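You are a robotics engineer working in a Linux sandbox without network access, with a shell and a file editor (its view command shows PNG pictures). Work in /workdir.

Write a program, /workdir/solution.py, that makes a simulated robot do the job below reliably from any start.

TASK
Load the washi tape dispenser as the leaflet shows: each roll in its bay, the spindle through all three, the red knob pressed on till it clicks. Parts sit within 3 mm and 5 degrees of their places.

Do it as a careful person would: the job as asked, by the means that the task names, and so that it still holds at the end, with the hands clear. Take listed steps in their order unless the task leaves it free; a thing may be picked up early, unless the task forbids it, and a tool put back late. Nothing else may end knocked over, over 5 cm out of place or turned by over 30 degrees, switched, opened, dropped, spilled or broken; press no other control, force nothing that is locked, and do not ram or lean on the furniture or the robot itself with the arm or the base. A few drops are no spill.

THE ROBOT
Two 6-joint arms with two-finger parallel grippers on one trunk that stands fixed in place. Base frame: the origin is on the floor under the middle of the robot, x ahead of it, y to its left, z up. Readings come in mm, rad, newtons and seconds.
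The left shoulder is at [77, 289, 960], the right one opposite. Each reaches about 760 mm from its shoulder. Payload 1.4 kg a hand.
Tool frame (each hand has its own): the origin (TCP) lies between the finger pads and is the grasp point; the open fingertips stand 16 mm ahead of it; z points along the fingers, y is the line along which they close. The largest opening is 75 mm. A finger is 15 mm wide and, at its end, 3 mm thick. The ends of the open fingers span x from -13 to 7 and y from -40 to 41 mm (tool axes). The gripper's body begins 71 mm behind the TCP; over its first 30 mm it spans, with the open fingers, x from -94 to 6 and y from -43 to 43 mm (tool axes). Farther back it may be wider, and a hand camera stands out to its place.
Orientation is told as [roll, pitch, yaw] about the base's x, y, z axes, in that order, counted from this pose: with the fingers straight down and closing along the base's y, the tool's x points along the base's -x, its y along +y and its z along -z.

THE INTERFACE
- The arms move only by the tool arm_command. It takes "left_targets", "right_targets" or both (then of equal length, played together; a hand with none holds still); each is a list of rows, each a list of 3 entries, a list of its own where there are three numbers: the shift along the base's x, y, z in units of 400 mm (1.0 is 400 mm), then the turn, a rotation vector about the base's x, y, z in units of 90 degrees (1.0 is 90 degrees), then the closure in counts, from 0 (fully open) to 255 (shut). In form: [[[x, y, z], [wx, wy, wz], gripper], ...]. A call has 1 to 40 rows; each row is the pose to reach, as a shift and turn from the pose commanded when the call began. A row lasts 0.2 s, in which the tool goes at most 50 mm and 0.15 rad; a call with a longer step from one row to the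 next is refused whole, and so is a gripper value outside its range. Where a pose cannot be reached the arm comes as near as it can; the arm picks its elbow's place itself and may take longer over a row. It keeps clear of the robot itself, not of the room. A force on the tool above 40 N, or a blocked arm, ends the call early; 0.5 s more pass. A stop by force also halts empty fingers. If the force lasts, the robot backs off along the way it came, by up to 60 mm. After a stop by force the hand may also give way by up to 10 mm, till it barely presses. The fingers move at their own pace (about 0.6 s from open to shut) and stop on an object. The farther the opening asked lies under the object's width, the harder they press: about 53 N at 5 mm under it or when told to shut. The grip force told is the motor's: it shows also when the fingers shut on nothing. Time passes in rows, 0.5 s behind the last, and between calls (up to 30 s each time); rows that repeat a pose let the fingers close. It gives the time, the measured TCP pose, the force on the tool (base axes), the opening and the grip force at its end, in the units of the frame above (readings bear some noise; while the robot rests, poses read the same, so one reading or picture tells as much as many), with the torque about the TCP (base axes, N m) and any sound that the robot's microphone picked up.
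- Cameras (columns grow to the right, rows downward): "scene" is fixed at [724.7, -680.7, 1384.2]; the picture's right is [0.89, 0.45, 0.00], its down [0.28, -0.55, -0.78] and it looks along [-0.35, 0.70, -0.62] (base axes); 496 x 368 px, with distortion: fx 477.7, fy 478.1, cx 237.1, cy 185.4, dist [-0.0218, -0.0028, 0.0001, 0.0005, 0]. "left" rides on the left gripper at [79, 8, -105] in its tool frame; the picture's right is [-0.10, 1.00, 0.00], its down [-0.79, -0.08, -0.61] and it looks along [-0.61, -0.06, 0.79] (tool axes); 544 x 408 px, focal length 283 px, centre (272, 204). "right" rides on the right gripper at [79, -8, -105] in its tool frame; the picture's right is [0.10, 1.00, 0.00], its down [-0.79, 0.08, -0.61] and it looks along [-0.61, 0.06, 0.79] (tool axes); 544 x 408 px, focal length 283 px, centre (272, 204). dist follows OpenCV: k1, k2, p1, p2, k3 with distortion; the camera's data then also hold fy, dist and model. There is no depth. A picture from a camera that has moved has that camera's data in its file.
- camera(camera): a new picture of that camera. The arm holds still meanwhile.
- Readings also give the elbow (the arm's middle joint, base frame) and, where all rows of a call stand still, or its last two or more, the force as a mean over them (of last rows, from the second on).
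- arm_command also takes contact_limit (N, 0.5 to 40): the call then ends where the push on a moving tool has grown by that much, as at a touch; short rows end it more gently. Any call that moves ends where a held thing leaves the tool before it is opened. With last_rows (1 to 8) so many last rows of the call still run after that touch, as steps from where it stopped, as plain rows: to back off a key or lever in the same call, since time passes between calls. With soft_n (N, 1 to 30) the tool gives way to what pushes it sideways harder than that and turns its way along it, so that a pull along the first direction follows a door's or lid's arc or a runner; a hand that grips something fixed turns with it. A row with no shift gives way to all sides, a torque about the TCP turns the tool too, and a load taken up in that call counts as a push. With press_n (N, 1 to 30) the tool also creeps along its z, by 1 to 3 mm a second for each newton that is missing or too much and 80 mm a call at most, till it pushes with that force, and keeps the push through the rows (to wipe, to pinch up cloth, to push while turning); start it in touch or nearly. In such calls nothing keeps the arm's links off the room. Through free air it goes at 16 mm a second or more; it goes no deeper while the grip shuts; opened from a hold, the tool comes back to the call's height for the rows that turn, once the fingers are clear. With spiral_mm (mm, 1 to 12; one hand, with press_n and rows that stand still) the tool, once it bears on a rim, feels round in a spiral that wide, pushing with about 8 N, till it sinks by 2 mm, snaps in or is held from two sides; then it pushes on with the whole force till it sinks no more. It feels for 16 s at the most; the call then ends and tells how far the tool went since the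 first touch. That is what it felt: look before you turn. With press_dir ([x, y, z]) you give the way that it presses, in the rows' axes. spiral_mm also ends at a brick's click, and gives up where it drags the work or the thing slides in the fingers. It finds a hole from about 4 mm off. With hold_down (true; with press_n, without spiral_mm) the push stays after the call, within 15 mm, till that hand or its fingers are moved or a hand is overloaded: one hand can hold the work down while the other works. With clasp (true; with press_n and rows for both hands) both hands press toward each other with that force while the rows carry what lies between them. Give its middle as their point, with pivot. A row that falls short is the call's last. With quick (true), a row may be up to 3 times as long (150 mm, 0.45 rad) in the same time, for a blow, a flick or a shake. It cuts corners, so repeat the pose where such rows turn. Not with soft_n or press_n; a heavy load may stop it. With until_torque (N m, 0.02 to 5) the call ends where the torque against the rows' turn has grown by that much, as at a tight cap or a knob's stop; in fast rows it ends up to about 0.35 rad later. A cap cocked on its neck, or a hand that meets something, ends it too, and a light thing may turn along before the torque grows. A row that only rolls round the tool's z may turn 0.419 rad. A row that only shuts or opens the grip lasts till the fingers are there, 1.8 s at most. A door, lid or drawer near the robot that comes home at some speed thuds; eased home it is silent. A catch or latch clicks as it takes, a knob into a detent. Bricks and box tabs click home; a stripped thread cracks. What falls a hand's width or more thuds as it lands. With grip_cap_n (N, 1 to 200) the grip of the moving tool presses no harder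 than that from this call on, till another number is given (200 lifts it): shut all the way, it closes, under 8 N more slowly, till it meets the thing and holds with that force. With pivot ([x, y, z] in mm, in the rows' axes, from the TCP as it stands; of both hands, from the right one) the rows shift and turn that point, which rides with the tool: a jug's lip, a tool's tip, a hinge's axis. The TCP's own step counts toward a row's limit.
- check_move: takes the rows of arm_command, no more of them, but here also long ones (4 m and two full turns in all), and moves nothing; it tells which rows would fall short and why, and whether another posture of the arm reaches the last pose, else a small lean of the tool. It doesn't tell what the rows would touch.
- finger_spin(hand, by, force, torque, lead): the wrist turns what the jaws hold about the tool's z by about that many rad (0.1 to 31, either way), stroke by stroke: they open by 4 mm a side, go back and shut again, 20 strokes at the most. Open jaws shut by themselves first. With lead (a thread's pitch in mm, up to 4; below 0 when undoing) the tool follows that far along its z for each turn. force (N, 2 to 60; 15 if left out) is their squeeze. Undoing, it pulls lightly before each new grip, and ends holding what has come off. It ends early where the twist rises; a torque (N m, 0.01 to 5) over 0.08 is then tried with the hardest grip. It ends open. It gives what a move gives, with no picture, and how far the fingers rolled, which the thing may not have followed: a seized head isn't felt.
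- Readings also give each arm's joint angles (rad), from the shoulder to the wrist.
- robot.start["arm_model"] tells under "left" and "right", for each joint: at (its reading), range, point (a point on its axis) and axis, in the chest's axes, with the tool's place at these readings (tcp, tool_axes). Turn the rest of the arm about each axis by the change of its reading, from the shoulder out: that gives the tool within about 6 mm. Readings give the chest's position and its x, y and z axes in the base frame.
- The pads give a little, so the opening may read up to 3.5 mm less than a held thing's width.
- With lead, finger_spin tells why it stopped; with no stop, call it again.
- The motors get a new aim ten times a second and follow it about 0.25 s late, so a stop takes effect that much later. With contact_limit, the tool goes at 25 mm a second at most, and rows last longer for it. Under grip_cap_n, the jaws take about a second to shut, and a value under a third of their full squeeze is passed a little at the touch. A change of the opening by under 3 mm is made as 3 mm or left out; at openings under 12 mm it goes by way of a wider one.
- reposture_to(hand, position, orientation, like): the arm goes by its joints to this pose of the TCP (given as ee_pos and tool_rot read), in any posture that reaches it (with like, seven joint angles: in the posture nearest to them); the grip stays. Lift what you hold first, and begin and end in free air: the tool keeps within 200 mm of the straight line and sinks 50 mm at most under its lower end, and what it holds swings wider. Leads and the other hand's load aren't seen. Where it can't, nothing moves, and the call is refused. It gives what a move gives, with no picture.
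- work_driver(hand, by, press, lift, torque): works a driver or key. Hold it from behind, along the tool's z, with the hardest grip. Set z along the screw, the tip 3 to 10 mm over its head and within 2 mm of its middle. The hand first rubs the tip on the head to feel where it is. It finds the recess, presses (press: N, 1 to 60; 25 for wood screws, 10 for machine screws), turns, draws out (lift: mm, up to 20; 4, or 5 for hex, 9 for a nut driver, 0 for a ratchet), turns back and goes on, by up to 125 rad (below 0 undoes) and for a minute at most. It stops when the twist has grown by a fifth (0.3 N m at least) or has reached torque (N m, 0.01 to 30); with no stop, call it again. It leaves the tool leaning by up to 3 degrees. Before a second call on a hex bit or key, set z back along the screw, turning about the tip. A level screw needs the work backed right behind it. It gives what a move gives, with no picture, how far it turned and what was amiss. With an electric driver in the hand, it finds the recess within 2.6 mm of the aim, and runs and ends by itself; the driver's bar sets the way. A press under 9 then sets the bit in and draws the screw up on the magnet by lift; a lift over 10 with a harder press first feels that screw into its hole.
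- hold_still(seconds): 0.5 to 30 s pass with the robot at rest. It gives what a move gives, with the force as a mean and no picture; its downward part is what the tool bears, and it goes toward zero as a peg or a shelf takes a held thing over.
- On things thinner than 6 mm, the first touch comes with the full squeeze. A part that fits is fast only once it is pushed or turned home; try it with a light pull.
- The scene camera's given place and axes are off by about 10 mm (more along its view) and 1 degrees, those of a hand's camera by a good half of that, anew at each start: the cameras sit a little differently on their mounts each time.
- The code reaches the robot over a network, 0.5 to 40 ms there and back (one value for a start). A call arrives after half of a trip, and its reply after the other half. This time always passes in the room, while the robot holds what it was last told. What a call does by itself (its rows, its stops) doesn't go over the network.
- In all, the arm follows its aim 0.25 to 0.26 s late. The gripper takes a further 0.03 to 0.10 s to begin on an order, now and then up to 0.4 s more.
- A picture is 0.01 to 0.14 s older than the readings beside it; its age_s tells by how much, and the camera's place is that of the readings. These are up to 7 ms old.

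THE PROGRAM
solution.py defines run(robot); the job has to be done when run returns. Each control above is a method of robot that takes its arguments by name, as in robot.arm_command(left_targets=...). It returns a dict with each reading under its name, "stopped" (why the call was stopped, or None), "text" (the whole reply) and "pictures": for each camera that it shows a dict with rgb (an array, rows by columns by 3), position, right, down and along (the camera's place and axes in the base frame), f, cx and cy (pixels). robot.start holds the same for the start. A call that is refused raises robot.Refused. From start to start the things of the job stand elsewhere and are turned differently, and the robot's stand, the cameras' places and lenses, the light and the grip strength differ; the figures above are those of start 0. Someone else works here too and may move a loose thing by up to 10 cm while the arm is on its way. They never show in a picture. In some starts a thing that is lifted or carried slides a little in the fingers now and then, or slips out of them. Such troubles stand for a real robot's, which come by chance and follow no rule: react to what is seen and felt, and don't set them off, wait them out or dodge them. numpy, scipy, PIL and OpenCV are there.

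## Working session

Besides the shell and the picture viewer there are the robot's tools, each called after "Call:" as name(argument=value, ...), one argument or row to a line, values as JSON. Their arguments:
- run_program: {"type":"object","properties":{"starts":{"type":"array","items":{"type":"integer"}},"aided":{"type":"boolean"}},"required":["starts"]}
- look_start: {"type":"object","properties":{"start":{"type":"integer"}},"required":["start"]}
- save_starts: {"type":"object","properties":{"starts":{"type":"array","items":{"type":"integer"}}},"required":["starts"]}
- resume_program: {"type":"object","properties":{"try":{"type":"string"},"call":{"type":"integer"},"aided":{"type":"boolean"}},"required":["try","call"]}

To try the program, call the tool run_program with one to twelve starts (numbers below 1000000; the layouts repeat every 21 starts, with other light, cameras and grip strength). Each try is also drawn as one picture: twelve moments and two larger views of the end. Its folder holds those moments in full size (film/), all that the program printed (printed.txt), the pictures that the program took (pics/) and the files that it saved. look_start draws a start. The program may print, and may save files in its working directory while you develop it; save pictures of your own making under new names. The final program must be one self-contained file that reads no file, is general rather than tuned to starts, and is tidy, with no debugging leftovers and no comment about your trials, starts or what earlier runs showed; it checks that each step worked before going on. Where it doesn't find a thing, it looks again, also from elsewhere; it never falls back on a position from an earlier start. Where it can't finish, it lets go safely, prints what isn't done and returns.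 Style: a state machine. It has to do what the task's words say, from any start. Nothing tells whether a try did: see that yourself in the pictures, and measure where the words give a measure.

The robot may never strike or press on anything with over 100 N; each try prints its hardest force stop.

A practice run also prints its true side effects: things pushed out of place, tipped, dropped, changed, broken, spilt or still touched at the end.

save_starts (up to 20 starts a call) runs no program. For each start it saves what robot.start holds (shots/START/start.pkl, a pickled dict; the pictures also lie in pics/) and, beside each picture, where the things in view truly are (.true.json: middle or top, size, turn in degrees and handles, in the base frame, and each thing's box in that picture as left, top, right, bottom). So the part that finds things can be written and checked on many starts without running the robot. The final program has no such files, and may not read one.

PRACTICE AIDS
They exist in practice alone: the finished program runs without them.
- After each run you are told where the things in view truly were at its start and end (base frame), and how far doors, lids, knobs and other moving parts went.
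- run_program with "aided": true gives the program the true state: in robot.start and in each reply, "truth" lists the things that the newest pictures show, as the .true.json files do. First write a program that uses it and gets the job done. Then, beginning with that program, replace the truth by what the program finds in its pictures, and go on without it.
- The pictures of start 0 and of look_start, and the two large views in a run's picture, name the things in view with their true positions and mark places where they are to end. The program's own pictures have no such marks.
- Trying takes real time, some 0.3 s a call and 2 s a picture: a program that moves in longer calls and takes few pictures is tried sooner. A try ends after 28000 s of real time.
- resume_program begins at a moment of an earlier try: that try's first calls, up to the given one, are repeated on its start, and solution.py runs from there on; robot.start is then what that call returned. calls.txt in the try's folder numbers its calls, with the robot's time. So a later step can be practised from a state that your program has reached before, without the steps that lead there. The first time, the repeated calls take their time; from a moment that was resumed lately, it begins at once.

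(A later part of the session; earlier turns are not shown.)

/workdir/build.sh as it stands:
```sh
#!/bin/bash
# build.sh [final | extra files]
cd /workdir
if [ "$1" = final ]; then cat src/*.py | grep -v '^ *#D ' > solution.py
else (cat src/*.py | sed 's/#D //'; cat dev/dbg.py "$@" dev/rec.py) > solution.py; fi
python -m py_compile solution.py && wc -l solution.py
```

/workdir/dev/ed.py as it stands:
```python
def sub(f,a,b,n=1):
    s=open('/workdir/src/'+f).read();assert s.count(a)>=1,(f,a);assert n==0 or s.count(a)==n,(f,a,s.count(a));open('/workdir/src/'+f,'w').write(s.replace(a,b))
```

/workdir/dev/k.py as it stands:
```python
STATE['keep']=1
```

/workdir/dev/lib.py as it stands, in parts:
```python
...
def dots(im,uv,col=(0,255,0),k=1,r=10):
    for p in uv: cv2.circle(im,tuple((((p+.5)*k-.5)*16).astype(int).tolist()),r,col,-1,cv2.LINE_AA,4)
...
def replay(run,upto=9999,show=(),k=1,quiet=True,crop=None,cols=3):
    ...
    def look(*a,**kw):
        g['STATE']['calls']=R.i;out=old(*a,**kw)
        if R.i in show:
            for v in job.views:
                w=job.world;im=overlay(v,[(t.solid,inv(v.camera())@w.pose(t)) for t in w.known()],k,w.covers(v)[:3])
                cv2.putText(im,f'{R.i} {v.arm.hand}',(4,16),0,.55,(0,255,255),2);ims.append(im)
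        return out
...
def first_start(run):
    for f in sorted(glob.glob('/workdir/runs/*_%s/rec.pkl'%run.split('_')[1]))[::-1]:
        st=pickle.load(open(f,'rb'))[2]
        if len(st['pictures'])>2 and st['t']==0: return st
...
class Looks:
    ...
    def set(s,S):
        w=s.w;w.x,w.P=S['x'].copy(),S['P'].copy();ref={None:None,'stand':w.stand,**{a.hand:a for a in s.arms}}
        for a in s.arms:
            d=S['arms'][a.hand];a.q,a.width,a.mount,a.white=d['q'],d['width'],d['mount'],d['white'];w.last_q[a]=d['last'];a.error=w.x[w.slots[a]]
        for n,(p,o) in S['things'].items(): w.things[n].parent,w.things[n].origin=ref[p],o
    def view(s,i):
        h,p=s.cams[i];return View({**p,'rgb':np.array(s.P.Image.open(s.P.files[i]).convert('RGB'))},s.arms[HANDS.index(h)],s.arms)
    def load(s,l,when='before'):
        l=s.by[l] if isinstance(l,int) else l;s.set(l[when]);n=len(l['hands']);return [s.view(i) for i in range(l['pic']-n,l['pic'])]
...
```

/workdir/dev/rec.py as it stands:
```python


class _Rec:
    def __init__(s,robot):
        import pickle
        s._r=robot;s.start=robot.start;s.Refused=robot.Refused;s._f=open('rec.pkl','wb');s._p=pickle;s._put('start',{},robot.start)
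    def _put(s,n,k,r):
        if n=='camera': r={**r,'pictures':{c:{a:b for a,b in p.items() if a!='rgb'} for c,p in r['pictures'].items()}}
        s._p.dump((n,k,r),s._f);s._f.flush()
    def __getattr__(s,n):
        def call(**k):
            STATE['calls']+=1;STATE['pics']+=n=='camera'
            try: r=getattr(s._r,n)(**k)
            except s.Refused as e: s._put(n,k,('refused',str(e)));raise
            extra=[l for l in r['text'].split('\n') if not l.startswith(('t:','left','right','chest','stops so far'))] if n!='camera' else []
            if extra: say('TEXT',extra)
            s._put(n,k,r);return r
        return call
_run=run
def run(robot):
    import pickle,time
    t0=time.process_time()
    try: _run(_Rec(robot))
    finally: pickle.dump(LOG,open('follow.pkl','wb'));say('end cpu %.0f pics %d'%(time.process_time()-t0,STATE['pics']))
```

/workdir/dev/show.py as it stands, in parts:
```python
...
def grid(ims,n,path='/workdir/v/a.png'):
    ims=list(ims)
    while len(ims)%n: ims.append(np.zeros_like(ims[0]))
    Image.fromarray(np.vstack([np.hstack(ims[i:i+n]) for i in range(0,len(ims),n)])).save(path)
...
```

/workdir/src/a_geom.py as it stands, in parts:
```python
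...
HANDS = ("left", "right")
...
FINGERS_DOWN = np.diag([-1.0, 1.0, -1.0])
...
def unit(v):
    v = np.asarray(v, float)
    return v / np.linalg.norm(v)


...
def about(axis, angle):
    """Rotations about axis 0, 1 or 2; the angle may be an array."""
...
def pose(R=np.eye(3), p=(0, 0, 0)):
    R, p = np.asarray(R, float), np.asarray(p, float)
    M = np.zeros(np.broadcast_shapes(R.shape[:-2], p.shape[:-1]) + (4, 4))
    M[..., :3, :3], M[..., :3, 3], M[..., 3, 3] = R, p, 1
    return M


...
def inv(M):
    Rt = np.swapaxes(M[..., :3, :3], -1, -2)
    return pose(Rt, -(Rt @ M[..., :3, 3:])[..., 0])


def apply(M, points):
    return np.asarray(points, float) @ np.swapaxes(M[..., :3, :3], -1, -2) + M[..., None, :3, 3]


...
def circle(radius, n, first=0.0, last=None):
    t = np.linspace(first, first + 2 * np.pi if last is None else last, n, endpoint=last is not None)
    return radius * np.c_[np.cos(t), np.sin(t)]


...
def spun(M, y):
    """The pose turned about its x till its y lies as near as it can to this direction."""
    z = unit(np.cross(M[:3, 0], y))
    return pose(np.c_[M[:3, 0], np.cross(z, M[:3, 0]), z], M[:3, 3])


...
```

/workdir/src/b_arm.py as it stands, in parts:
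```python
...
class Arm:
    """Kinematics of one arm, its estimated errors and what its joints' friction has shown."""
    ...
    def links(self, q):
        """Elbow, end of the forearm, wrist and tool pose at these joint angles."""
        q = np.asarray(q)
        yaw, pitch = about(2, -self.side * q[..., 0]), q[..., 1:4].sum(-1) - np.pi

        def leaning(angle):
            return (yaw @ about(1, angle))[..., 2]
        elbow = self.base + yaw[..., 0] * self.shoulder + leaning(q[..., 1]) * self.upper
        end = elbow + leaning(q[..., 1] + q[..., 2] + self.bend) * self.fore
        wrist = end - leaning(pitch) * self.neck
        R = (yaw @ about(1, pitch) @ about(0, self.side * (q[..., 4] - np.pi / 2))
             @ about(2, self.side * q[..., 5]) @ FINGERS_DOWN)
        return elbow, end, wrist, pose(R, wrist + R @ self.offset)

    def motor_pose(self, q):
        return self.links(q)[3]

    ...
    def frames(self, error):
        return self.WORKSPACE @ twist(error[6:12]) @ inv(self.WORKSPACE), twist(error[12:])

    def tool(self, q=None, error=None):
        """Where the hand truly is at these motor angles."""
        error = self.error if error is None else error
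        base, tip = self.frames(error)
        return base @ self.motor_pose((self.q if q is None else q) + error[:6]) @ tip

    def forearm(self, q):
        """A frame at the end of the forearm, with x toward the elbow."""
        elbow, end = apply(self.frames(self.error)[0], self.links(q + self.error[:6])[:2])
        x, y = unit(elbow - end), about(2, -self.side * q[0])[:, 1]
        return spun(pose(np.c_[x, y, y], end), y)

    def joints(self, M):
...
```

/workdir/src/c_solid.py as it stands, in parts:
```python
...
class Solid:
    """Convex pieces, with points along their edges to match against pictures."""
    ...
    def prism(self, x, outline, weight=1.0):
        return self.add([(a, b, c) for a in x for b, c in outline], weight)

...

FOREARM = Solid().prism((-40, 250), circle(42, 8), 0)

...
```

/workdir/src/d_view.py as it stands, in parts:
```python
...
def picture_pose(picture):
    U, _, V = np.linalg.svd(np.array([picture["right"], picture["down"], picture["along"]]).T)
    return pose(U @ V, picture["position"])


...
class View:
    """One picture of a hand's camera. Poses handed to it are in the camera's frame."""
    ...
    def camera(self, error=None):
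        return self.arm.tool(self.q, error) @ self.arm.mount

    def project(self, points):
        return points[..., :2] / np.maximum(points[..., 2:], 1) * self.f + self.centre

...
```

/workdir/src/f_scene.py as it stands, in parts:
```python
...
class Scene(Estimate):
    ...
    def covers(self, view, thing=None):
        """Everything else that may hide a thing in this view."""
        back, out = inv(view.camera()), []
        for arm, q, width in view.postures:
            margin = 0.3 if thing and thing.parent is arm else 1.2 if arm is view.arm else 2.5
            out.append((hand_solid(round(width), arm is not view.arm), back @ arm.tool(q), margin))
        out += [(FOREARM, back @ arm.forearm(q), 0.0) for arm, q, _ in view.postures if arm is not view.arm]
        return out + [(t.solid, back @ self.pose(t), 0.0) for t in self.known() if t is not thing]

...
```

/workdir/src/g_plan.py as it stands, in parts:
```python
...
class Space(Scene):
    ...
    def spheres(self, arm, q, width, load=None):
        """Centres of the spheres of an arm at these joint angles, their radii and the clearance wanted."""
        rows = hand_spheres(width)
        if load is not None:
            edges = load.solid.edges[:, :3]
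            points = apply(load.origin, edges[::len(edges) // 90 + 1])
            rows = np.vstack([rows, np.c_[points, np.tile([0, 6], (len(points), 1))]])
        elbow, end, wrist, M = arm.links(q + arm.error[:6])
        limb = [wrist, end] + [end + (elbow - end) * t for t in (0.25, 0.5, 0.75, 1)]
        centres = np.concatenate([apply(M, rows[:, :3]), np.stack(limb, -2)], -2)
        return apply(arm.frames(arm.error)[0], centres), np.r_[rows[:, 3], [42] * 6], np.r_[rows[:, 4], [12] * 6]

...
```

View /workdir/v/a.png

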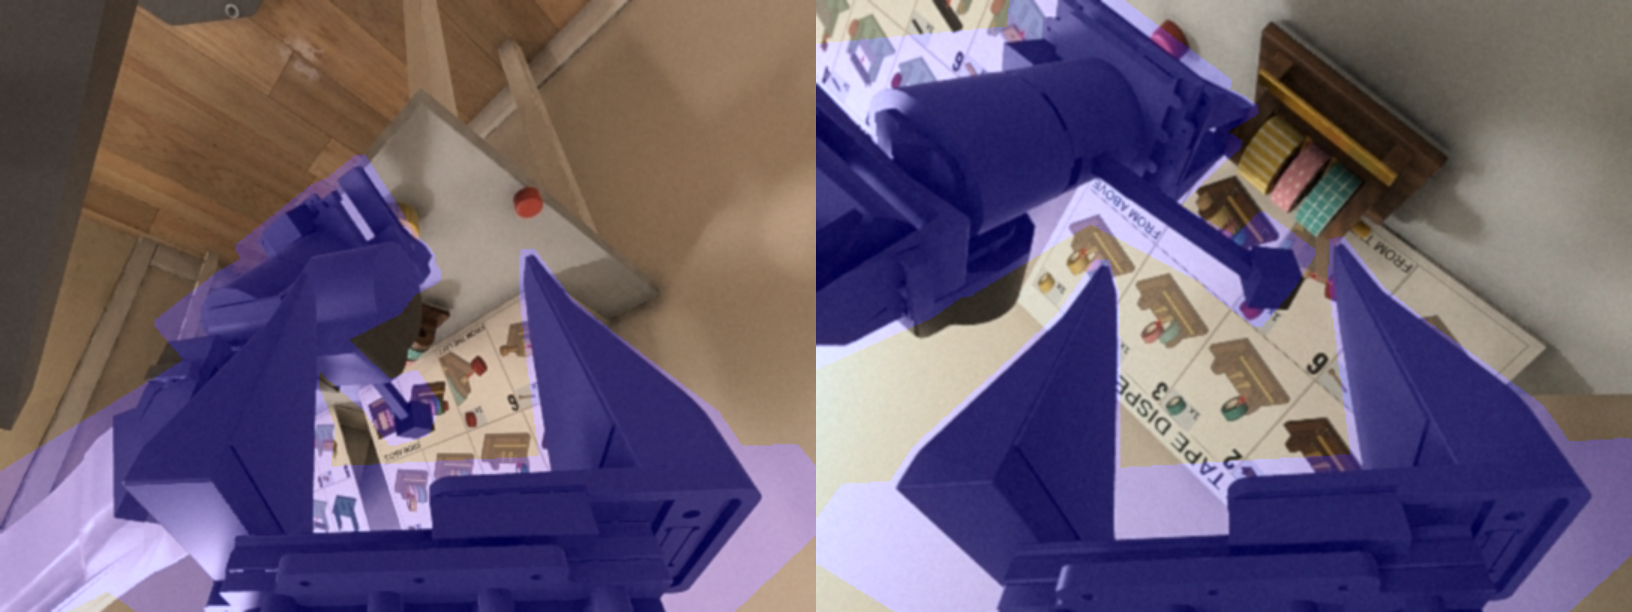

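```bash
cd /workdir/dev && export OMP_NUM_THREADS=1 OPENBLAS_NUM_THREADS=1 && cat > t3.py <<'E'
from lib import *
ims=[]
for run,c,h in [('020_30',138,'l')]:
    L=Looks(run);v=[v for v in L.load(c,'after') if v.arm.hand[0]==h][0];w=L.w
    im=(255*(v.image/255)**.45)[80:340,40:360];im=cv2.resize(im.clip(0,255).astype(np.uint8),None,fx=3,fy=3,interpolation=cv2.INTER_CUBIC)
    r=w.arms[1];M=inv(v.camera())@r.tool()
    for p,t in (((0,0,0),'tcp'),((79,0,-105),'cam'),((-44,0,-101),'b'),((-44,0,-150),'b2'),((-44,0,-200),'b3'),((-44,60,-66),'+y'),((-44,-60,-66),'-y')):
        uv=(v.project(apply(M,[p]))[0]-[40,80])*3;cv2.circle(im,tuple(uv.astype(int).tolist()),3,(255,0,0),-1);cv2.putText(im,t,tuple(uv.astype(int).tolist()),0,.5,(255,0,0),1)
    ims.append(im);print(r.offset,r.neck,r.q,inv(M)[:3,3])
grid(ims,1)
E
python t3.py
```

```text
[ 43.9  -0.  166.3] 74.0246358285857 [ 1.1  1.1  1.   0.8  2.1 -1.9] [ -59.8 -202.9 -353.3]
```

View /workdir/v/a.png

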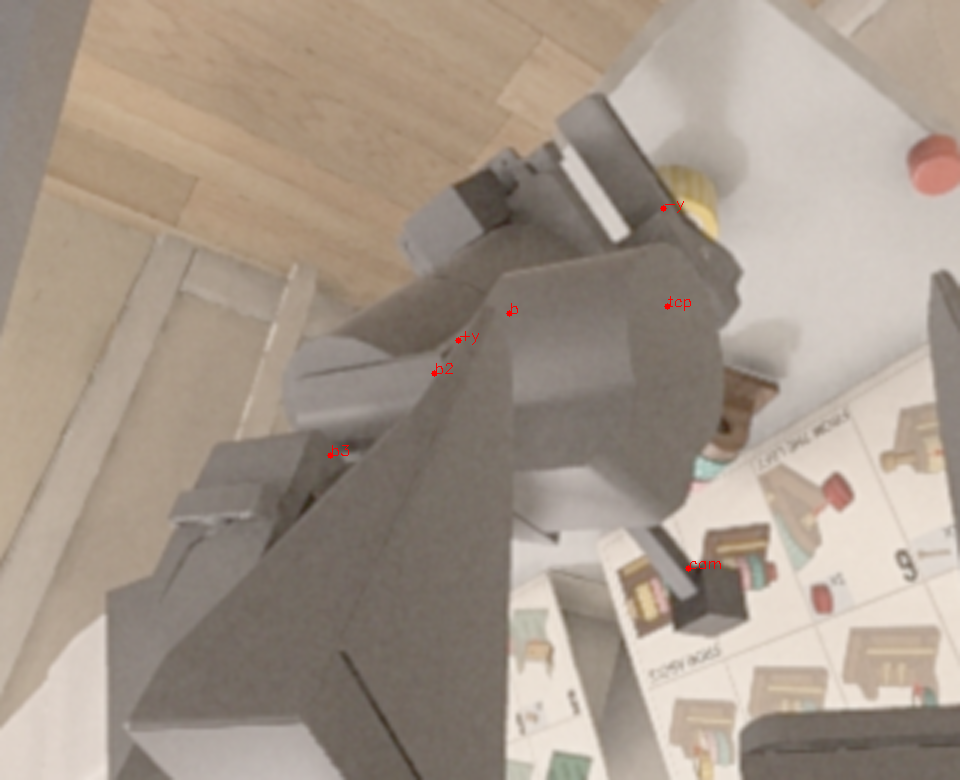

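```bash
cd /workdir/dev && export OMP_NUM_THREADS=1 OPENBLAS_NUM_THREADS=1 && cat > t3.py <<'E'
from lib import *
import random
random.seed(2)
ims=[];c=[]
def fr(arm,q):
    q=q+arm.error[:6];yaw,pitch=about(2,-arm.side*q[0]),q[1:4].sum()-np.pi
    return arm.frames(arm.error)[0]@pose(yaw@about(1,pitch),arm.links(q)[2])
for run in ['019_0','020_22','020_23','020_24','020_30']:
    L=Looks(run)
    for l in L.L:
        L.set(l['after'])
        for h in l['hands']:
            a=L.arms[HANDS.index(h)];o=L.arms[1-HANDS.index(h)];M=inv(a.tool()@a.mount)@fr(o,o.q)
            P=apply(M,[(0,0,0),(80,0,0)]);uv=P[:,:2]/P[:,2:]*283+[272,204]
            if (P[:,2]>60).all() and (uv>[40,20]).all() and (uv<[500,200]).all(): c.append((run,l['call'],h,unit(inv(M)[:3,3]),np.linalg.norm(P[0])))
print(len(c));ch=[]
for x in c:
    if all(x[3]@y[3]<.93 for y in ch): ch.append(x)
for run,cc,h,d,far in ch[:6]:
    print(run,cc,h,d,far);L=Looks(run);v=[v for v in L.load(cc,'after') if v.arm.hand==h][0];o=L.arms[1-HANDS.index(h)];M=inv(v.camera())@fr(o,o.q)
    im=cv2.resize((255*(v.image/255)**.45).astype(np.uint8),None,fx=1.2,fy=1.2,interpolation=cv2.INTER_CUBIC)
    for x,col in ((0,(255,0,0)),(40,(0,255,0)),(80,(0,0,255))):
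        dots(im,v.project(apply(M,np.c_[np.full(40,x),circle(32,40)])),col,1.2,16)
    ims.append(im)
grid(ims,3)
E
python t3.py
```

```text
7
020_22 343 left [-0.6  0.5  0.6] 246.01817837142423
020_30 84 left [-0.6  0.7 -0.3] 287.0072002219301
```

View /workdir/v/a.png

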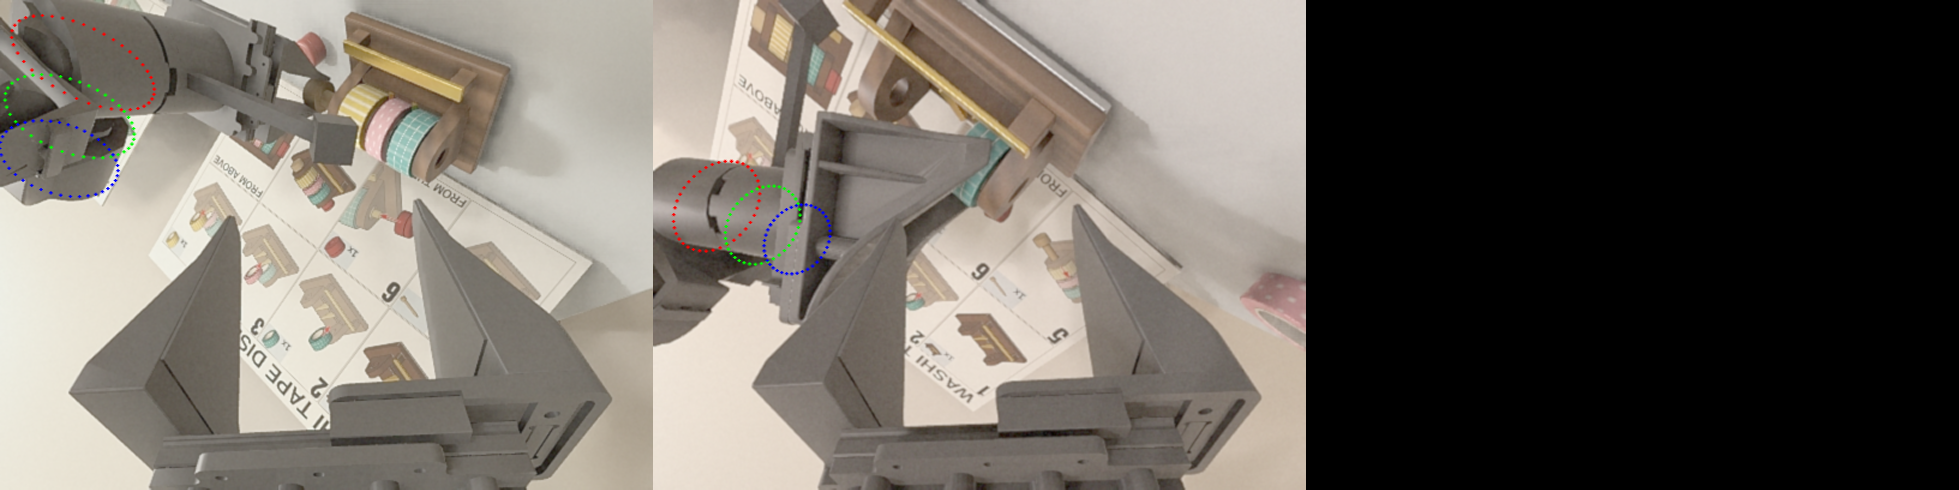

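```bash
cd /workdir/dev && export OMP_NUM_THREADS=1 OPENBLAS_NUM_THREADS=1 && cat > t3.py <<'E'
from lib import *
ims=[]
def fr(arm,q):
    q=q+arm.error[:6];yaw,pitch=about(2,-arm.side*q[0]),q[1:4].sum()-np.pi
    return arm.frames(arm.error)[0]@pose(yaw@about(1,pitch),arm.links(q)[2])
def rings(im,v,M,k,off=(0,0)):
    for x,col in ((0,(255,0,0)),(40,(0,255,0)),(80,(0,0,255))):
        dots(im,v.project(apply(M,np.c_[np.full(40,x),circle(32,40)]))-off,col,k,20)
L=Looks('020_30');v=[v for v in L.load(138,'after') if v.arm.hand=='left'][0];o=L.arms[1]
im=(255*(v.image/255)**.45)[80:340,40:360];im=cv2.resize(im.clip(0,255).astype(np.uint8),None,fx=2.5,fy=2.5,interpolation=cv2.INTER_CUBIC)
rings(im,v,inv(v.camera())@fr(o,o.q),2.5,(40,80));ims.append(im)
from PIL import Image
import json
st=first_start('020_start30');p=st['pictures']['scene'];print(p.keys())
arms=[Arm(st,h) for h in HANDS];v=View(p,arms[0])
im=(255*(v.image/255)**.45)[0:260,0:320];im=cv2.resize(im.clip(0,255).astype(np.uint8),None,fx=2.5,fy=2.5,interpolation=cv2.INTER_CUBIC)
for a in arms: rings(im,v,inv(picture_pose(p))@fr(a,a.q),2.5)
ims.append(im)
grid(ims,2)
E
python t3.py
```

```text
dict_keys(['position', 'right', 'down', 'along', 'f', 'cx', 'cy', 'fy', 'dist', 'model', 'age_s', 'rgb'])
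```

View /workdir/v/a.png

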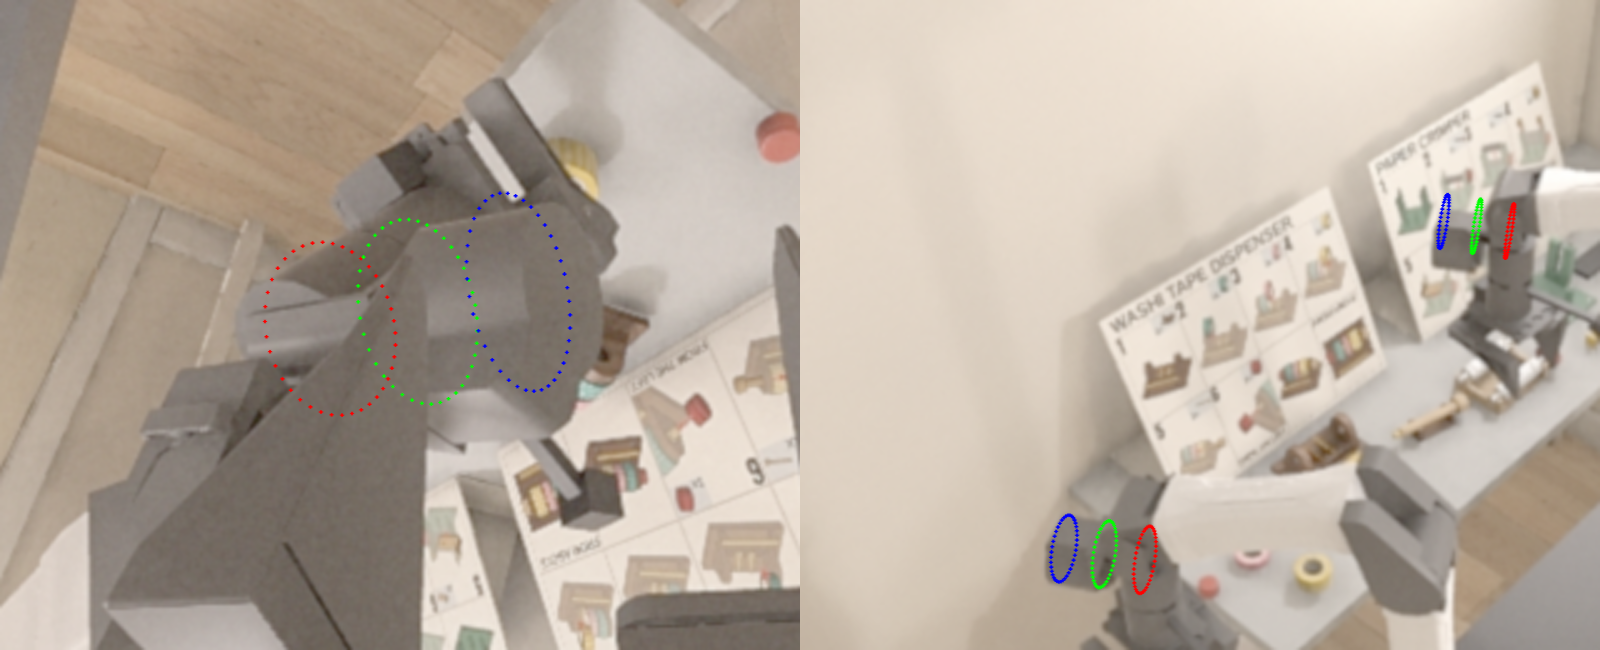

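```bash
cd /workdir/dev && export OMP_NUM_THREADS=1 OPENBLAS_NUM_THREADS=1 && cat p4.py && python - <<'E'
from ed import sub
sub('b_arm.py','''        """Elbow, end of the forearm, wrist and tool pose at these joint angles."""''','''        """Elbow, end of the forearm, wrist, the motor that stands out from it, and tool pose at these joint angles."""''')
sub('b_arm.py','''        R = (yaw @ about(1, pitch) @ about(0, self.side * (q[..., 4] - np.pi / 2))
             @ about(2, self.side * q[..., 5]) @ FINGERS_DOWN)
        return elbow, end, wrist, pose(R, wrist + R @ self.offset)
''','''        R = yaw @ about(1, pitch)
        motor = wrist + 58 * R[..., 0]
        R = R @ about(0, self.side * (q[..., 4] - np.pi / 2)) @ about(2, self.side * q[..., 5]) @ FINGERS_DOWN
        return elbow, end, wrist, motor, pose(R, wrist + R @ self.offset)
''')
sub('b_arm.py','return self.links(q)[3]','return self.links(q)[-1]')
sub('b_arm.py','''    def forearm(self, q):
        """A frame at the end of the forearm, with x toward the elbow."""
        elbow, end = apply(self.frames(self.error)[0], self.links(q + self.error[:6])[:2])
        x, y = unit(elbow - end), about(2, -self.side * q[0])[:, 1]
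        return spun(pose(np.c_[x, y, y], end), y)
''','''    def limbs(self, q):
        """Frames at the end of the forearm and at the wrist, with x toward the elbow and the motor."""
        elbow, end, wrist, motor = apply(self.frames(self.error)[0], self.links(q + self.error[:6])[:4])
        y = about(2, -self.side * q[0])[:, 1]
        return [spun(pose(np.c_[unit(b - a), y, y], a), y) for a, b in ((end, elbow), (wrist, motor))]
''')
sub('c_solid.py','FOREARM = Solid().prism((-40, 250), circle(42, 8), 0)','LIMBS = [Solid().prism(x, circle(42, 8), 0) for x in ((-40, 250), (-35, 92))]     # forearm and wrist')
sub('f_scene.py','''        out += [(FOREARM, back @ arm.forearm(q), 0.0) for arm, q, _ in view.postures if arm is not view.arm]
''','''            if arm is not view.arm:
                out += [(solid, back @ M, 0.0) for solid, M in zip(LIMBS, arm.limbs(q))]
''')
sub('g_plan.py','''        elbow, end, wrist, M = arm.links(q + arm.error[:6])
        limb = [wrist, end] + [end + (elbow - end) * t for t in (0.25, 0.5, 0.75, 1)]''','''        elbow, end, wrist, motor, M = arm.links(q + arm.error[:6])
        limb = [wrist, motor] + [end + (elbow - end) * t for t in (0, 0.25, 0.5, 0.75, 1)]''')
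sub('g_plan.py','np.r_[rows[:, 3], [42] * 6], np.r_[rows[:, 4], [12] * 6]','np.r_[rows[:, 3], [42] * 7], np.r_[rows[:, 4], [12] * 7]')
E
sed -i 's/w.covers(v)\[:3\]/w.covers(v)[:4]/g' lib.py
(timeout 570 python p4.py 'range(0,21,2)' > p4a.txt 2>&1 &) ; timeout 570 python p4.py 'range(1,21,2)'; sleep 15; cat p4a.txt
```

```text
# simulated planning on all layouts
from lib import *
W=worlds();STATE['out']=open(os.devnull,'w')
def f(M): return '(%d,%d,%d)'%(M[0,3],M[1,3],heading(M)/DEG)
ks=eval(sys.argv[1])
for k in ks:
    E=W[k];T=E.things;t0=time.time();s=f'{k}: {f(E.pose(E.stand))}';sh=Counter()
    for t in T.values(): t.handled=False
    for step in range(16):
        part=next((p for p in list(T.values())[1:] if not E.loaded(p)),None)
        if part is None: break
        m=E.next_move(part,sh)
        if m is None: s+=' STUCK '+part.name;break
        if m.loads:
            s+=f' {m.thing.name[:3]}:{m.arm.hand[0]}{m.ease:.1f}';E.put(m.thing,E.pose(E.stand)@m.end,(1,1,1),(0,0,0),E.stand)
            if m.thing.name=='knob':
                l,r=E.arms;S=E.pose(E.stand);ql=l.joints(S@m.end@m.grip);b=E.regrip(T['spindle'],[ql]);qr=r.joints(S@b.end@b.grip);s+=' back %.1f'%b.ease
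                for a,q,G,sg in((l,ql,m.grip,1),(r,qr,b.grip,-1)):
                    a.q=q;a.reading=a.motor_pose(q);a.push_point=inv(G)[:3,3];s+=" room %.2f"%a.room(q+a.strain(q,25*sg*S[:3,0],a.push_point))
        else:
            s+=f' [{m.thing.name} {m.arm.hand[0]}{m.ease:.1f} {f(m.end)}]';E.lay(m.thing,m.end,1,.1);sh[m.thing]+=1
    print(s,'%.0fs'%(time.time()-t0),flush=True)
1: (507,-33,-38) tea:l1.3 pin:l1.5 yel:l1.5 spi:r1.6 [knob r1.7 (460,-100,0)] kno:l2.2 back 1.9 room 0.35 room 0.46 10s
3: (589,20,-61) [stand l1.7 (560,60,-59)] tea:l1.4 pin:l1.5 yel:l1.5 spi:r1.6 kno:l2.1 back 1.8 room 0.40 room 0.55 8s
5: (562,-12,139) [stand r1.7 (520,-20,-149)] [stand l1.7 (520,-20,-59)] tea:l0.9 pin:l1.5 yel:l1.5 spi:r2.0 kno:l1.9 back 2.0 room 0.63 room 0.57 16s
7: (596,91,145) [teal l1.7 (400,200,0)] [stand r1.7 (560,120,165)] [stand l1.7 (540,140,-59)] tea:l0.7 pin:l0.8 yel:l1.5 spi:r1.8 kno:l2.0 back 1.8 room 0.21 room 0.50 17s
9: (544,-25,-91) tea:l2.1 pin:l1.4 yel:r1.9 spi:r1.0 kno:l1.7 back 1.9 room 0.16 room 0.26 0s
11: (581,-43,-34) [yellow l1.7 (400,-20,0)] [stand r1.7 (500,0,-50)] tea:l2.2 pin:l1.2 yel:l1.5 spi:r1.9 kno:l2.2 back 1.9 room 0.42 room 0.51 16s
13: (547,70,40) [stand l1.7 (480,80,-40)] tea:l0.8 pin:l1.5 yel:l1.5 spi:r1.7 kno:l2.2 back 1.9 room 0.27 room 0.50 7s
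15: (540,62,134) [stand l1.7 (500,60,150)] [stand l1.7 (500,80,-59)] tea:l0.8 pin:l1.5 yel:l1.5 spi:r2.0 kno:l2.2 back 2.0 room 0.37 room 0.41 15s
17: (564,-42,-87) [stand r1.7 (560,-20,-90)] tea:r1.2 pin:l1.5 yel:r2.1 spi:r2.2 kno:l2.0 back 2.0 room 0.16 room 0.30 7s
19: (572,42,-49) [stand l1.7 (540,20,-50)] tea:l1.4 pin:l1.5 yel:l1.5 spi:r1.8 kno:l1.7 back 1.8 room 0.54 room 0.41 7s
0: (544,-86,-52) tea:r0.9 pin:l0.8 yel:l1.5 spi:r1.7 [knob l1.7 (420,-100,0)] kno:l2.1 back 1.9 room 0.59 room 0.49 12s
2: (509,125,-50) tea:l2.1 pin:l1.5 yel:l1.5 spi:r1.8 [knob r0.9 (500,20,0)] kno:l2.0 back 1.9 room 0.46 room 0.40 9s
4: (558,-26,-58) [stand r1.7 (520,-20,-40)] tea:l2.2 pin:l1.5 yel:l1.5 spi:r1.6 kno:l2.1 back 1.9 room 0.37 room 0.63 8s
6: (573,-170,-19) [stand r1.7 (540,-180,-59)] tea:r0.9 pin:l1.2 yel:l1.0 spi:r1.8 kno:l2.2 back 2.0 room 0.80 room 0.47 7s
8: (509,47,-55) [stand l1.7 (460,60,-59)] tea:r1.0 pin:r1.2 yel:l1.5 spi:r2.1 kno:l2.2 back 2.1 room 0.44 room 0.46 7s
10: (579,-95,-2) [stand r1.6 (600,-20,-90)] tea:l2.1 pin:r1.1 [yellow l1.7 (580,80,0)] yel:l0.9 spi:r1.6 kno:l1.9 back 1.6 room 0.15 room 0.22 8s
12: (553,-65,-41) [stand r1.7 (540,-60,-50)] tea:l1.5 pin:l1.5 yel:l1.5 spi:r1.8 [knob r1.7 (460,-80,0)] kno:l2.1 back 1.9 room 0.59 room 0.45 15s
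14: (539,65,-170) [yellow r1.7 (460,140,0)] [stand l1.7 (540,60,-70)] tea:l1.4 pin:l1.5 yel:l1.5 spi:r1.4 kno:l1.9 back 2.0 room 0.23 room 0.46 11s
16: (507,16,-53) tea:l0.8 pin:l1.5 yel:l1.5 spi:r1.9 [knob r1.7 (480,-80,0)] kno:l2.1 back 2.0 room 0.50 room 0.48 8s
18: (553,-12,-44) [stand r1.7 (540,-20,-59)] tea:l2.2 pin:l1.5 yel:l1.5 spi:r1.9 kno:l2.2 back 1.9 room 0.59 room 0.51 8s
20: (552,0,-42) [stand r1.7 (540,0,-50)] tea:l0.9 pin:l1.5 yel:l1.5 spi:r1.7 [knob r1.7 (480,-60,0)] kno:l2.1 back 1.9 room 0.48 room 0.45 14s
```

```bash
cd /workdir && ./build.sh dev/k.py
```

```text
2143 solution.py
```

Call:
run_program(
  starts=[25,26,27,28,29,31],
)

```text
start 25: the program ran to its end; ended at 433 s after 275 calls; force stops 0; side effects: none; picture: runs/021_start25/film.png
truly, at the start (base frame, mm): dispenser stand middle [557.0, -25.0, 772.0], turned -58.0 degrees; teal washi roll middle [346.0, 5.0, 750.0], turned 155.0 degrees; pink washi roll middle [302.0, 69.0, 748.0], turned 50.0 degrees; yellow washi roll middle [466.0, 107.0, 753.0], turned -58.0 degrees; spindle middle [532.0, -171.0, 764.0], turned -49.0 degrees; red end knob middle [452.0, -65.0, 749.0], turned -117.0 degrees; spindle rest middle [536.0, -176.0, 752.0], turned -49.0 degrees; dispenser leaflet middle [659.0, 119.0, 880.0], turned -45.0 degrees
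truly, at the end (base frame, mm): dispenser stand middle [520.0, -17.0, 772.0], turned -40.0 degrees; teal washi roll middle [504.0, 8.0, 783.0], turned -130.0 degrees; pink washi roll middle [524.0, -9.0, 783.0], turned -130.0 degrees; yellow washi roll middle [544.0, -26.0, 783.0], turned 50.0 degrees; spindle middle [527.0, -12.0, 783.0], turned -130.0 degrees; red end knob middle [479.0, 29.0, 783.0], turned 50.0 degrees; spindle rest middle [535.0, -176.0, 752.0], turned -49.0 degrees; dispenser leaflet middle [659.0, 119.0, 880.0], turned -45.0 degrees
fetch: stopped in row 7 (left hand): the held thing left the tool; the commanded pose is now the measured one
thread_spindle: something is in the way

start 26: the program ran to its end; ended at 491 s after 307 calls; force stops 0; side effects: none; picture: runs/021_start26/film.png
truly, at the start (base frame, mm): dispenser stand middle [561.0, -11.0, 772.0], turned 140.0 degrees; teal washi roll middle [423.0, 81.0, 750.0], turned -91.0 degrees; pink washi roll middle [303.0, 52.0, 748.0], turned 150.0 degrees; yellow washi roll middle [378.0, 16.0, 753.0], turned 126.0 degrees; spindle middle [540.0, -171.0, 764.0], turned -59.0 degrees; red end knob middle [461.0, -99.0, 749.0], turned 152.0 degrees; spindle rest middle [543.0, -176.0, 752.0], turned -59.0 degrees; red-wheeled roller middle [701.0, -291.0, 767.0], turned 105.0 degrees; dispenser leaflet middle [652.0, 129.0, 880.0], turned -45.0 degrees; roller rest middle [716.0, -260.0, 754.0], turned -45.0 degrees; plain fluted roller middle [738.0, -238.0, 767.0], turned 87.0 degrees
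truly, at the end (base frame, mm): dispenser stand middle [521.0, -19.0, 772.0], turned -60.0 degrees; teal washi roll middle [515.0, 9.0, 783.0], turned 30.0 degrees; pink washi roll middle [528.0, -12.0, 783.0], turned -150.0 degrees; yellow washi roll middle [541.0, -36.0, 783.0], turned 30.0 degrees; spindle middle [530.0, -16.0, 783.0], turned -150.0 degrees; red end knob middle [499.0, 39.0, 783.0], turned -150.0 degrees; spindle rest middle [543.0, -176.0, 752.0], turned -59.0 degrees; dispenser leaflet middle [652.0, 129.0, 880.0], turned -45.0 degrees
fetch: the pink isn't where it was expected

start 27: the program ran to its end; ended at 606 s after 388 calls; force stops 0; side effects: none; picture: runs/021_start27/film.png
truly, at the start (base frame, mm): dispenser stand middle [571.0, -173.0, 772.0], turned -19.0 degrees; teal washi roll middle [490.0, -43.0, 750.0], turned -15.0 degrees; pink washi roll middle [408.0, 6.0, 748.0], turned -126.0 degrees; yellow washi roll middle [388.0, -149.0, 753.0], turned 53.0 degrees; spindle middle [528.0, -306.0, 764.0], turned -40.0 degrees; red end knob middle [314.0, -76.0, 749.0], turned -144.0 degrees; spindle rest middle [533.0, -310.0, 752.0], turned -40.0 degrees; dispenser leaflet middle [652.0, -12.0, 880.0], turned -45.0 degrees
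truly, at the end (base frame, mm): dispenser stand middle [540.0, -181.0, 772.0], turned -59.0 degrees; teal washi roll middle [534.0, -152.0, 783.0], turned -149.0 degrees; pink washi roll middle [547.0, -174.0, 783.0], turned 31.0 degrees; yellow washi roll middle [560.0, -197.0, 783.0], turned -149.0 degrees; spindle middle [549.0, -178.0, 783.0], turned -149.0 degrees; red end knob middle [310.0, -71.0, 749.0], turned -148.0 degrees; spindle rest middle [533.0, -310.0, 752.0], turned -40.0 degrees
seat_roll: the pink roll doesn't go down into its bay
fetch: stopped in row 20 (left hand): the arm was blocked (hand on the other arm); the commanded pose is now the measured one
fetch: something is in the way
fetch: something is in the way
fetch: something is in the way
fetch: something is in the way
fetch: something is in the way
fetch: something is in the way
fetch: something is in the way
fetch: something is in the way
fetch: something is in the way
fetch: something is in the way
Not done: the knob isn't in its place.

start 28: the program ran to its end; ended at 483 s after 295 calls; force stops 0; side effects: none; picture: runs/021_start28/film.png
truly, at the start (base frame, mm): dispenser stand middle [589.0, 91.0, 772.0], turned 146.0 degrees; teal washi roll middle [513.0, 188.0, 750.0], turned 46.0 degrees; pink washi roll middle [457.0, 263.0, 748.0], turned -12.0 degrees; yellow washi roll middle [388.0, 139.0, 753.0], turned -23.0 degrees; spindle middle [494.0, 43.0, 764.0], turned -40.0 degrees; red end knob middle [475.0, -19.0, 749.0], turned 15.0 degrees; spindle rest middle [499.0, 39.0, 752.0], turned -40.0 degrees; dispenser leaflet middle [667.0, 262.0, 880.0], turned -45.0 degrees
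truly, at the end (base frame, mm): dispenser stand middle [535.0, 142.0, 772.0], turned -60.0 degrees; teal washi roll middle [529.0, 170.0, 783.0], turned 30.0 degrees; pink washi roll middle [541.0, 149.0, 783.0], turned 30.0 degrees; yellow washi roll middle [554.0, 126.0, 783.0], turned -150.0 degrees; spindle middle [544.0, 144.0, 783.0], turned -151.0 degrees; red end knob middle [513.0, 199.0, 783.0], turned 29.0 degrees; dispenser leaflet middle [667.0, 262.0, 880.0], turned -45.0 degrees; spindle rest middle [498.0, 39.0, 752.0], turned -41.0 degrees

start 29: the program ran to its end; ended at 567 s after 337 calls; force stops 0; side effects: none; picture: runs/021_start29/film.png
truly, at the start (base frame, mm): dispenser stand middle [510.0, 46.0, 772.0], turned -55.0 degrees; teal washi roll middle [434.0, 163.0, 750.0], turned 47.0 degrees; pink washi roll middle [605.0, -83.0, 748.0], turned 3.0 degrees; yellow washi roll middle [317.0, 46.0, 753.0], turned 117.0 degrees; spindle middle [501.0, -140.0, 764.0], turned -54.0 degrees; red end knob middle [394.0, 26.0, 749.0], turned -73.0 degrees; spindle rest middle [505.0, -145.0, 752.0], turned -54.0 degrees; red-wheeled roller middle [701.0, -291.0, 767.0], turned 105.0 degrees; roller rest middle [716.0, -260.0, 754.0], turned -45.0 degrees
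truly, at the end (base frame, mm): dispenser stand middle [512.0, -19.0, 772.0], turned -62.0 degrees; teal washi roll middle [506.0, 10.0, 783.0], turned 28.0 degrees; pink washi roll middle [519.0, -13.0, 783.0], turned -152.0 degrees; yellow washi roll middle [531.0, -35.0, 783.0], turned 28.0 degrees; spindle middle [521.0, -17.0, 783.0], turned -152.0 degrees; red end knob middle [490.0, 39.0, 783.0], turned 28.0 degrees; spindle rest middle [506.0, -144.0, 752.0], turned -53.0 degrees; dispenser leaflet middle [652.0, 129.0, 880.0], turned -45.0 degrees
seat_roll: the stand isn't where it was expected
set_down: something is in the way

start 31: the program ran to its end; ended at 415 s after 249 calls; force stops 0; side effects: none; picture: runs/021_start31/film.png
truly, at the start (base frame, mm): dispenser stand middle [580.0, -94.0, 772.0], turned -3.0 degrees; teal washi roll middle [541.0, 181.0, 750.0], turned 115.0 degrees; pink washi roll middle [450.0, 139.0, 748.0], turned 71.0 degrees; yellow washi roll middle [602.0, 85.0, 753.0], turned 165.0 degrees; spindle middle [459.0, 24.0, 764.0], turned -110.0 degrees; red end knob middle [534.0, 248.0, 749.0], turned 24.0 degrees; spindle rest middle [457.0, 18.0, 752.0], turned -110.0 degrees; red-wheeled roller middle [490.0, -301.0, 767.0], turned 60.0 degrees; roller rest middle [522.0, -290.0, 754.0], turned -90.0 degrees; plain fluted roller middle [554.0, -290.0, 767.0], turned 42.0 degrees; bearing block middle [467.0, -460.0, 752.0], turned -90.0 degrees
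truly, at the end (base frame, mm): dispenser stand middle [481.0, -120.0, 772.0], turned -100.0 degrees; teal washi roll middle [494.0, -95.0, 783.0], turned -10.0 degrees; pink washi roll middle [490.0, -119.0, 783.0], turned 170.0 degrees; yellow washi roll middle [485.0, -145.0, 783.0], turned -10.0 degrees; spindle middle [489.0, -124.0, 783.0], turned 170.0 degrees; red end knob middle [500.0, -62.0, 783.0], turned 170.0 degrees; red-wheeled roller middle [490.0, -301.0, 767.0], turned 60.0 degrees; bearing block middle [467.0, -460.0, 752.0], turned -90.0 degrees; roller rest middle [522.0, -290.0, 754.0], turned -90.0 degrees; plain fluted roller middle [554.0, -290.0, 767.0], turned 42.0 degrees; spindle rest middle [457.0, 18.0, 752.0], turned -109.0 degrees
```

```bash
cd /workdir/dev && ./sum.sh 021
```

```text
--- 021_start25
9 stand right 1.7 [520. -20.]
34 teal left 1.9 load~... rel[-0.5 -0.1 1.2]
69 pink left 1.5 load~... rel[0.6 -0.1 3.4]
103 yellow left 1.4 load <113 'stopped in row 7 (left hand): the held thin> !!113 stopped in row 7 (left hand): the held thing left th!!
120 yellow left 1.5 load~~... rel[-0.6 -0.1 1.1]
158 spindle right 1.6 load. !!178 something is in the way!!.. i102/0:-0.1 i85/1.0:-7.2 i55/0:0. i20/0:1. i0/1.0:0.9
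216 knob left 2.3 load... eng2.5:0.4 p20 <259 'heard: snap']>
 tea[-1. -0. -0.2] 0.1 pin[1. 0.3 -0.3] 1.1 yel[-0.7 0.1 0.1] 0.6 spi[0.8 -0.1 0.5] 0.5 kno[1.2 0.2 0.1] 0.3 | end cpu 59 pics 121
--- 021_start26
9 stand right 1.7 [520. -20.]
31 stand left 1.7 [520. -20.]
60 teal left 1.0 load.... rel[-0. 1.1 0.8]
107 pink left 1.5 load~ (113l pin-0.24) !!113 the pink isn't where it was expected!!
120 pink left 1.5 load~... rel[0.6 0. 4.5]
152 yellow left 1.5 load~.... rel[-0.2 -1. 1.6]
193 spindle right 2.0 load.. i102/0:-1.4 i85/1.0:-6.7 i55/0:0.4 i20/0:0.7 i0/1.0:0.1
245 knob left 1.7 load.... eng2.5:-0.7 p20 <291 'heard: snap']>
 tea[-0.2 0. -0.1] 0.5 pin[0.6 0.1 -0.3] 0.4 yel[0.1 -0.1 -0.1] 0.2 spi[0.6 -0. 0.2] 0.4 kno[1. 0. 0.] 0.3 | end cpu 70 pics 127
--- 021_start27
9 stand right 1.7 [540. -180.] go9:0.0
37 teal right 1.0 load go48:-0.4~ (51r spi0.32)... rel[-0.5 1.3 4.]~
73 pink left 1.0 load~~... rel[1.1 0.2 7.]. rel[0.6 0.7 7.3]. rel[1.1 1.2 8.4] !!127 the pink roll doesn't go down into its bay!!~.... rel[0.7 0.3 5.8]
161 yellow left 0.9 load..... rel[-0.3 0.5 2.7]
214 spindle right 1.2 load go214:-0.0 go227:-0.1... i102/0:-0.9 i85/1.0:-6. i55/0:1.2 i20/0:1.7 i0/1.0:-0.3
265 knob left 2.3 load go265:-0.1 <266 'stopped in row 20 (left hand): the arm was > !!266 stopped in row 20 (left hand): the arm was blocked (!! go268:-0.3
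272 knob left 2.2 load !!277 something is in the way!!
284 knob left 2.2 load !!289 something is in the way!!
296 knob left 2.1 load !!301 something is in the way!!
308 knob left 2.2 load !!313 something is in the way!!
320 knob left 2.2 load !!325 something is in the way!!
332 knob left 2.1 load !!337 something is in the way!!
344 knob left 2.1 load !!349 something is in the way!!
356 knob left 2.1 load !!362 something is in the way!!
369 knob left 2.1 load !!374 something is in the way!!
381 knob left 2.1 load !!386 something is in the way!! go386:-0.4 | end cpu 81 pics 178
--- 021_start28
9 teal left 1.7 [400. 200.]~
38 stand right 1.4 [540. 120.]
66 stand left 1.7 [540. 140.]~
94 teal left 0.8 load~... rel[-1. -0.6 0.6]
128 pink left 0.9 load... rel[0.7 0.4 4.8]
161 yellow left 1.5 load~~... rel[-0.3 -0.5 1.7]
195 spindle right 1.8 load.. i102/0:0.6 i85/1.0:-6.1 i55/0:0.3~ i20/0:0.9 i0/1.0:0.4
240 knob left 1.6 load.. eng2.5:-2.0 p20 <279 'heard: snap']>
 tea[-0.6 0.3 -0.2] 0.5 pin[-0.3 0.2 0.1] 0.5 yel[-0.8 0.2 -0.3] 0.4 spi[0.5 -0.2 0.5] 0.4 kno[0.7 0.3 0.1] 0.3 | end cpu 68 pics 123
--- 021_start29
9 stand left 1.7 [460. 60.]~
33 teal right 1.7 load (37r sta0.04) (51r sta-0.03) (51l sta-0.14) (57l sta-0.17) (57r sta0.10) !!57 the stand isn't where it was expected!!~ go70:-0.7 !!77 something is in the way!! <78 'the right forearm leant on something, up to> go80:-0.8
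89 teal left 1.5 load go89:-0.8... rel[-0.1 0.1 0.7]
124 pink right 1.7 [420. -40.]
150 pink left 1.5 load... rel[0.7 -0.2 4.5]
187 yellow left 1.5 load~... rel[-0.7 0.3 2.1]
230 spindle right 2.1 load.. i102/0:1.1 i85/1.0:-5.3 i55/0:-0.4 i20/0:2.4 i0/1.0:-0.2
280 knob left 2.1 load~... eng2.5:-0.4 p20 <321 'heard: snap']>
 tea[-0.7 -0. -0.3] 0.9 pin[0.6 0.1 0.] 0.4 yel[-0.5 0.2 -0.2] 0.2 spi[0.6 -0.1 0.1] 0.2 kno[1.1 -0. 0.1] 0.4 | end cpu 90 pics 140
--- 021_start31
9 stand right 1.7 [480. -120.]
34 teal left 2.1 load~.... rel[-0.8 -0.2 1.8]
75 pink left 1.5 load~... rel[-0.3 0.3 5.4]
111 yellow left 1.2 load~.... rel[-0.7 -0.6 3.]
152 spindle right 1.5 load.. i102/0:-0.3 i85/1.0:-2.7 i55/0:-0.2 i20/0:-0.2 i0/1.0:0.8
194 knob left 2.0 load go194:0.5.. eng2.5:-1.0 p20 <233 'heard: snap']>
 tea[-0.3 0. -0.2] 0.4 pin[-0.2 0.1 -0.7] 0.5 yel[-0.3 0.1 -0.2] 0.2 spi[0.7 -0.3 0.7] 0.2 kno[0.7 0.1 -0.] 0.1 | end cpu 53 pics 109
```

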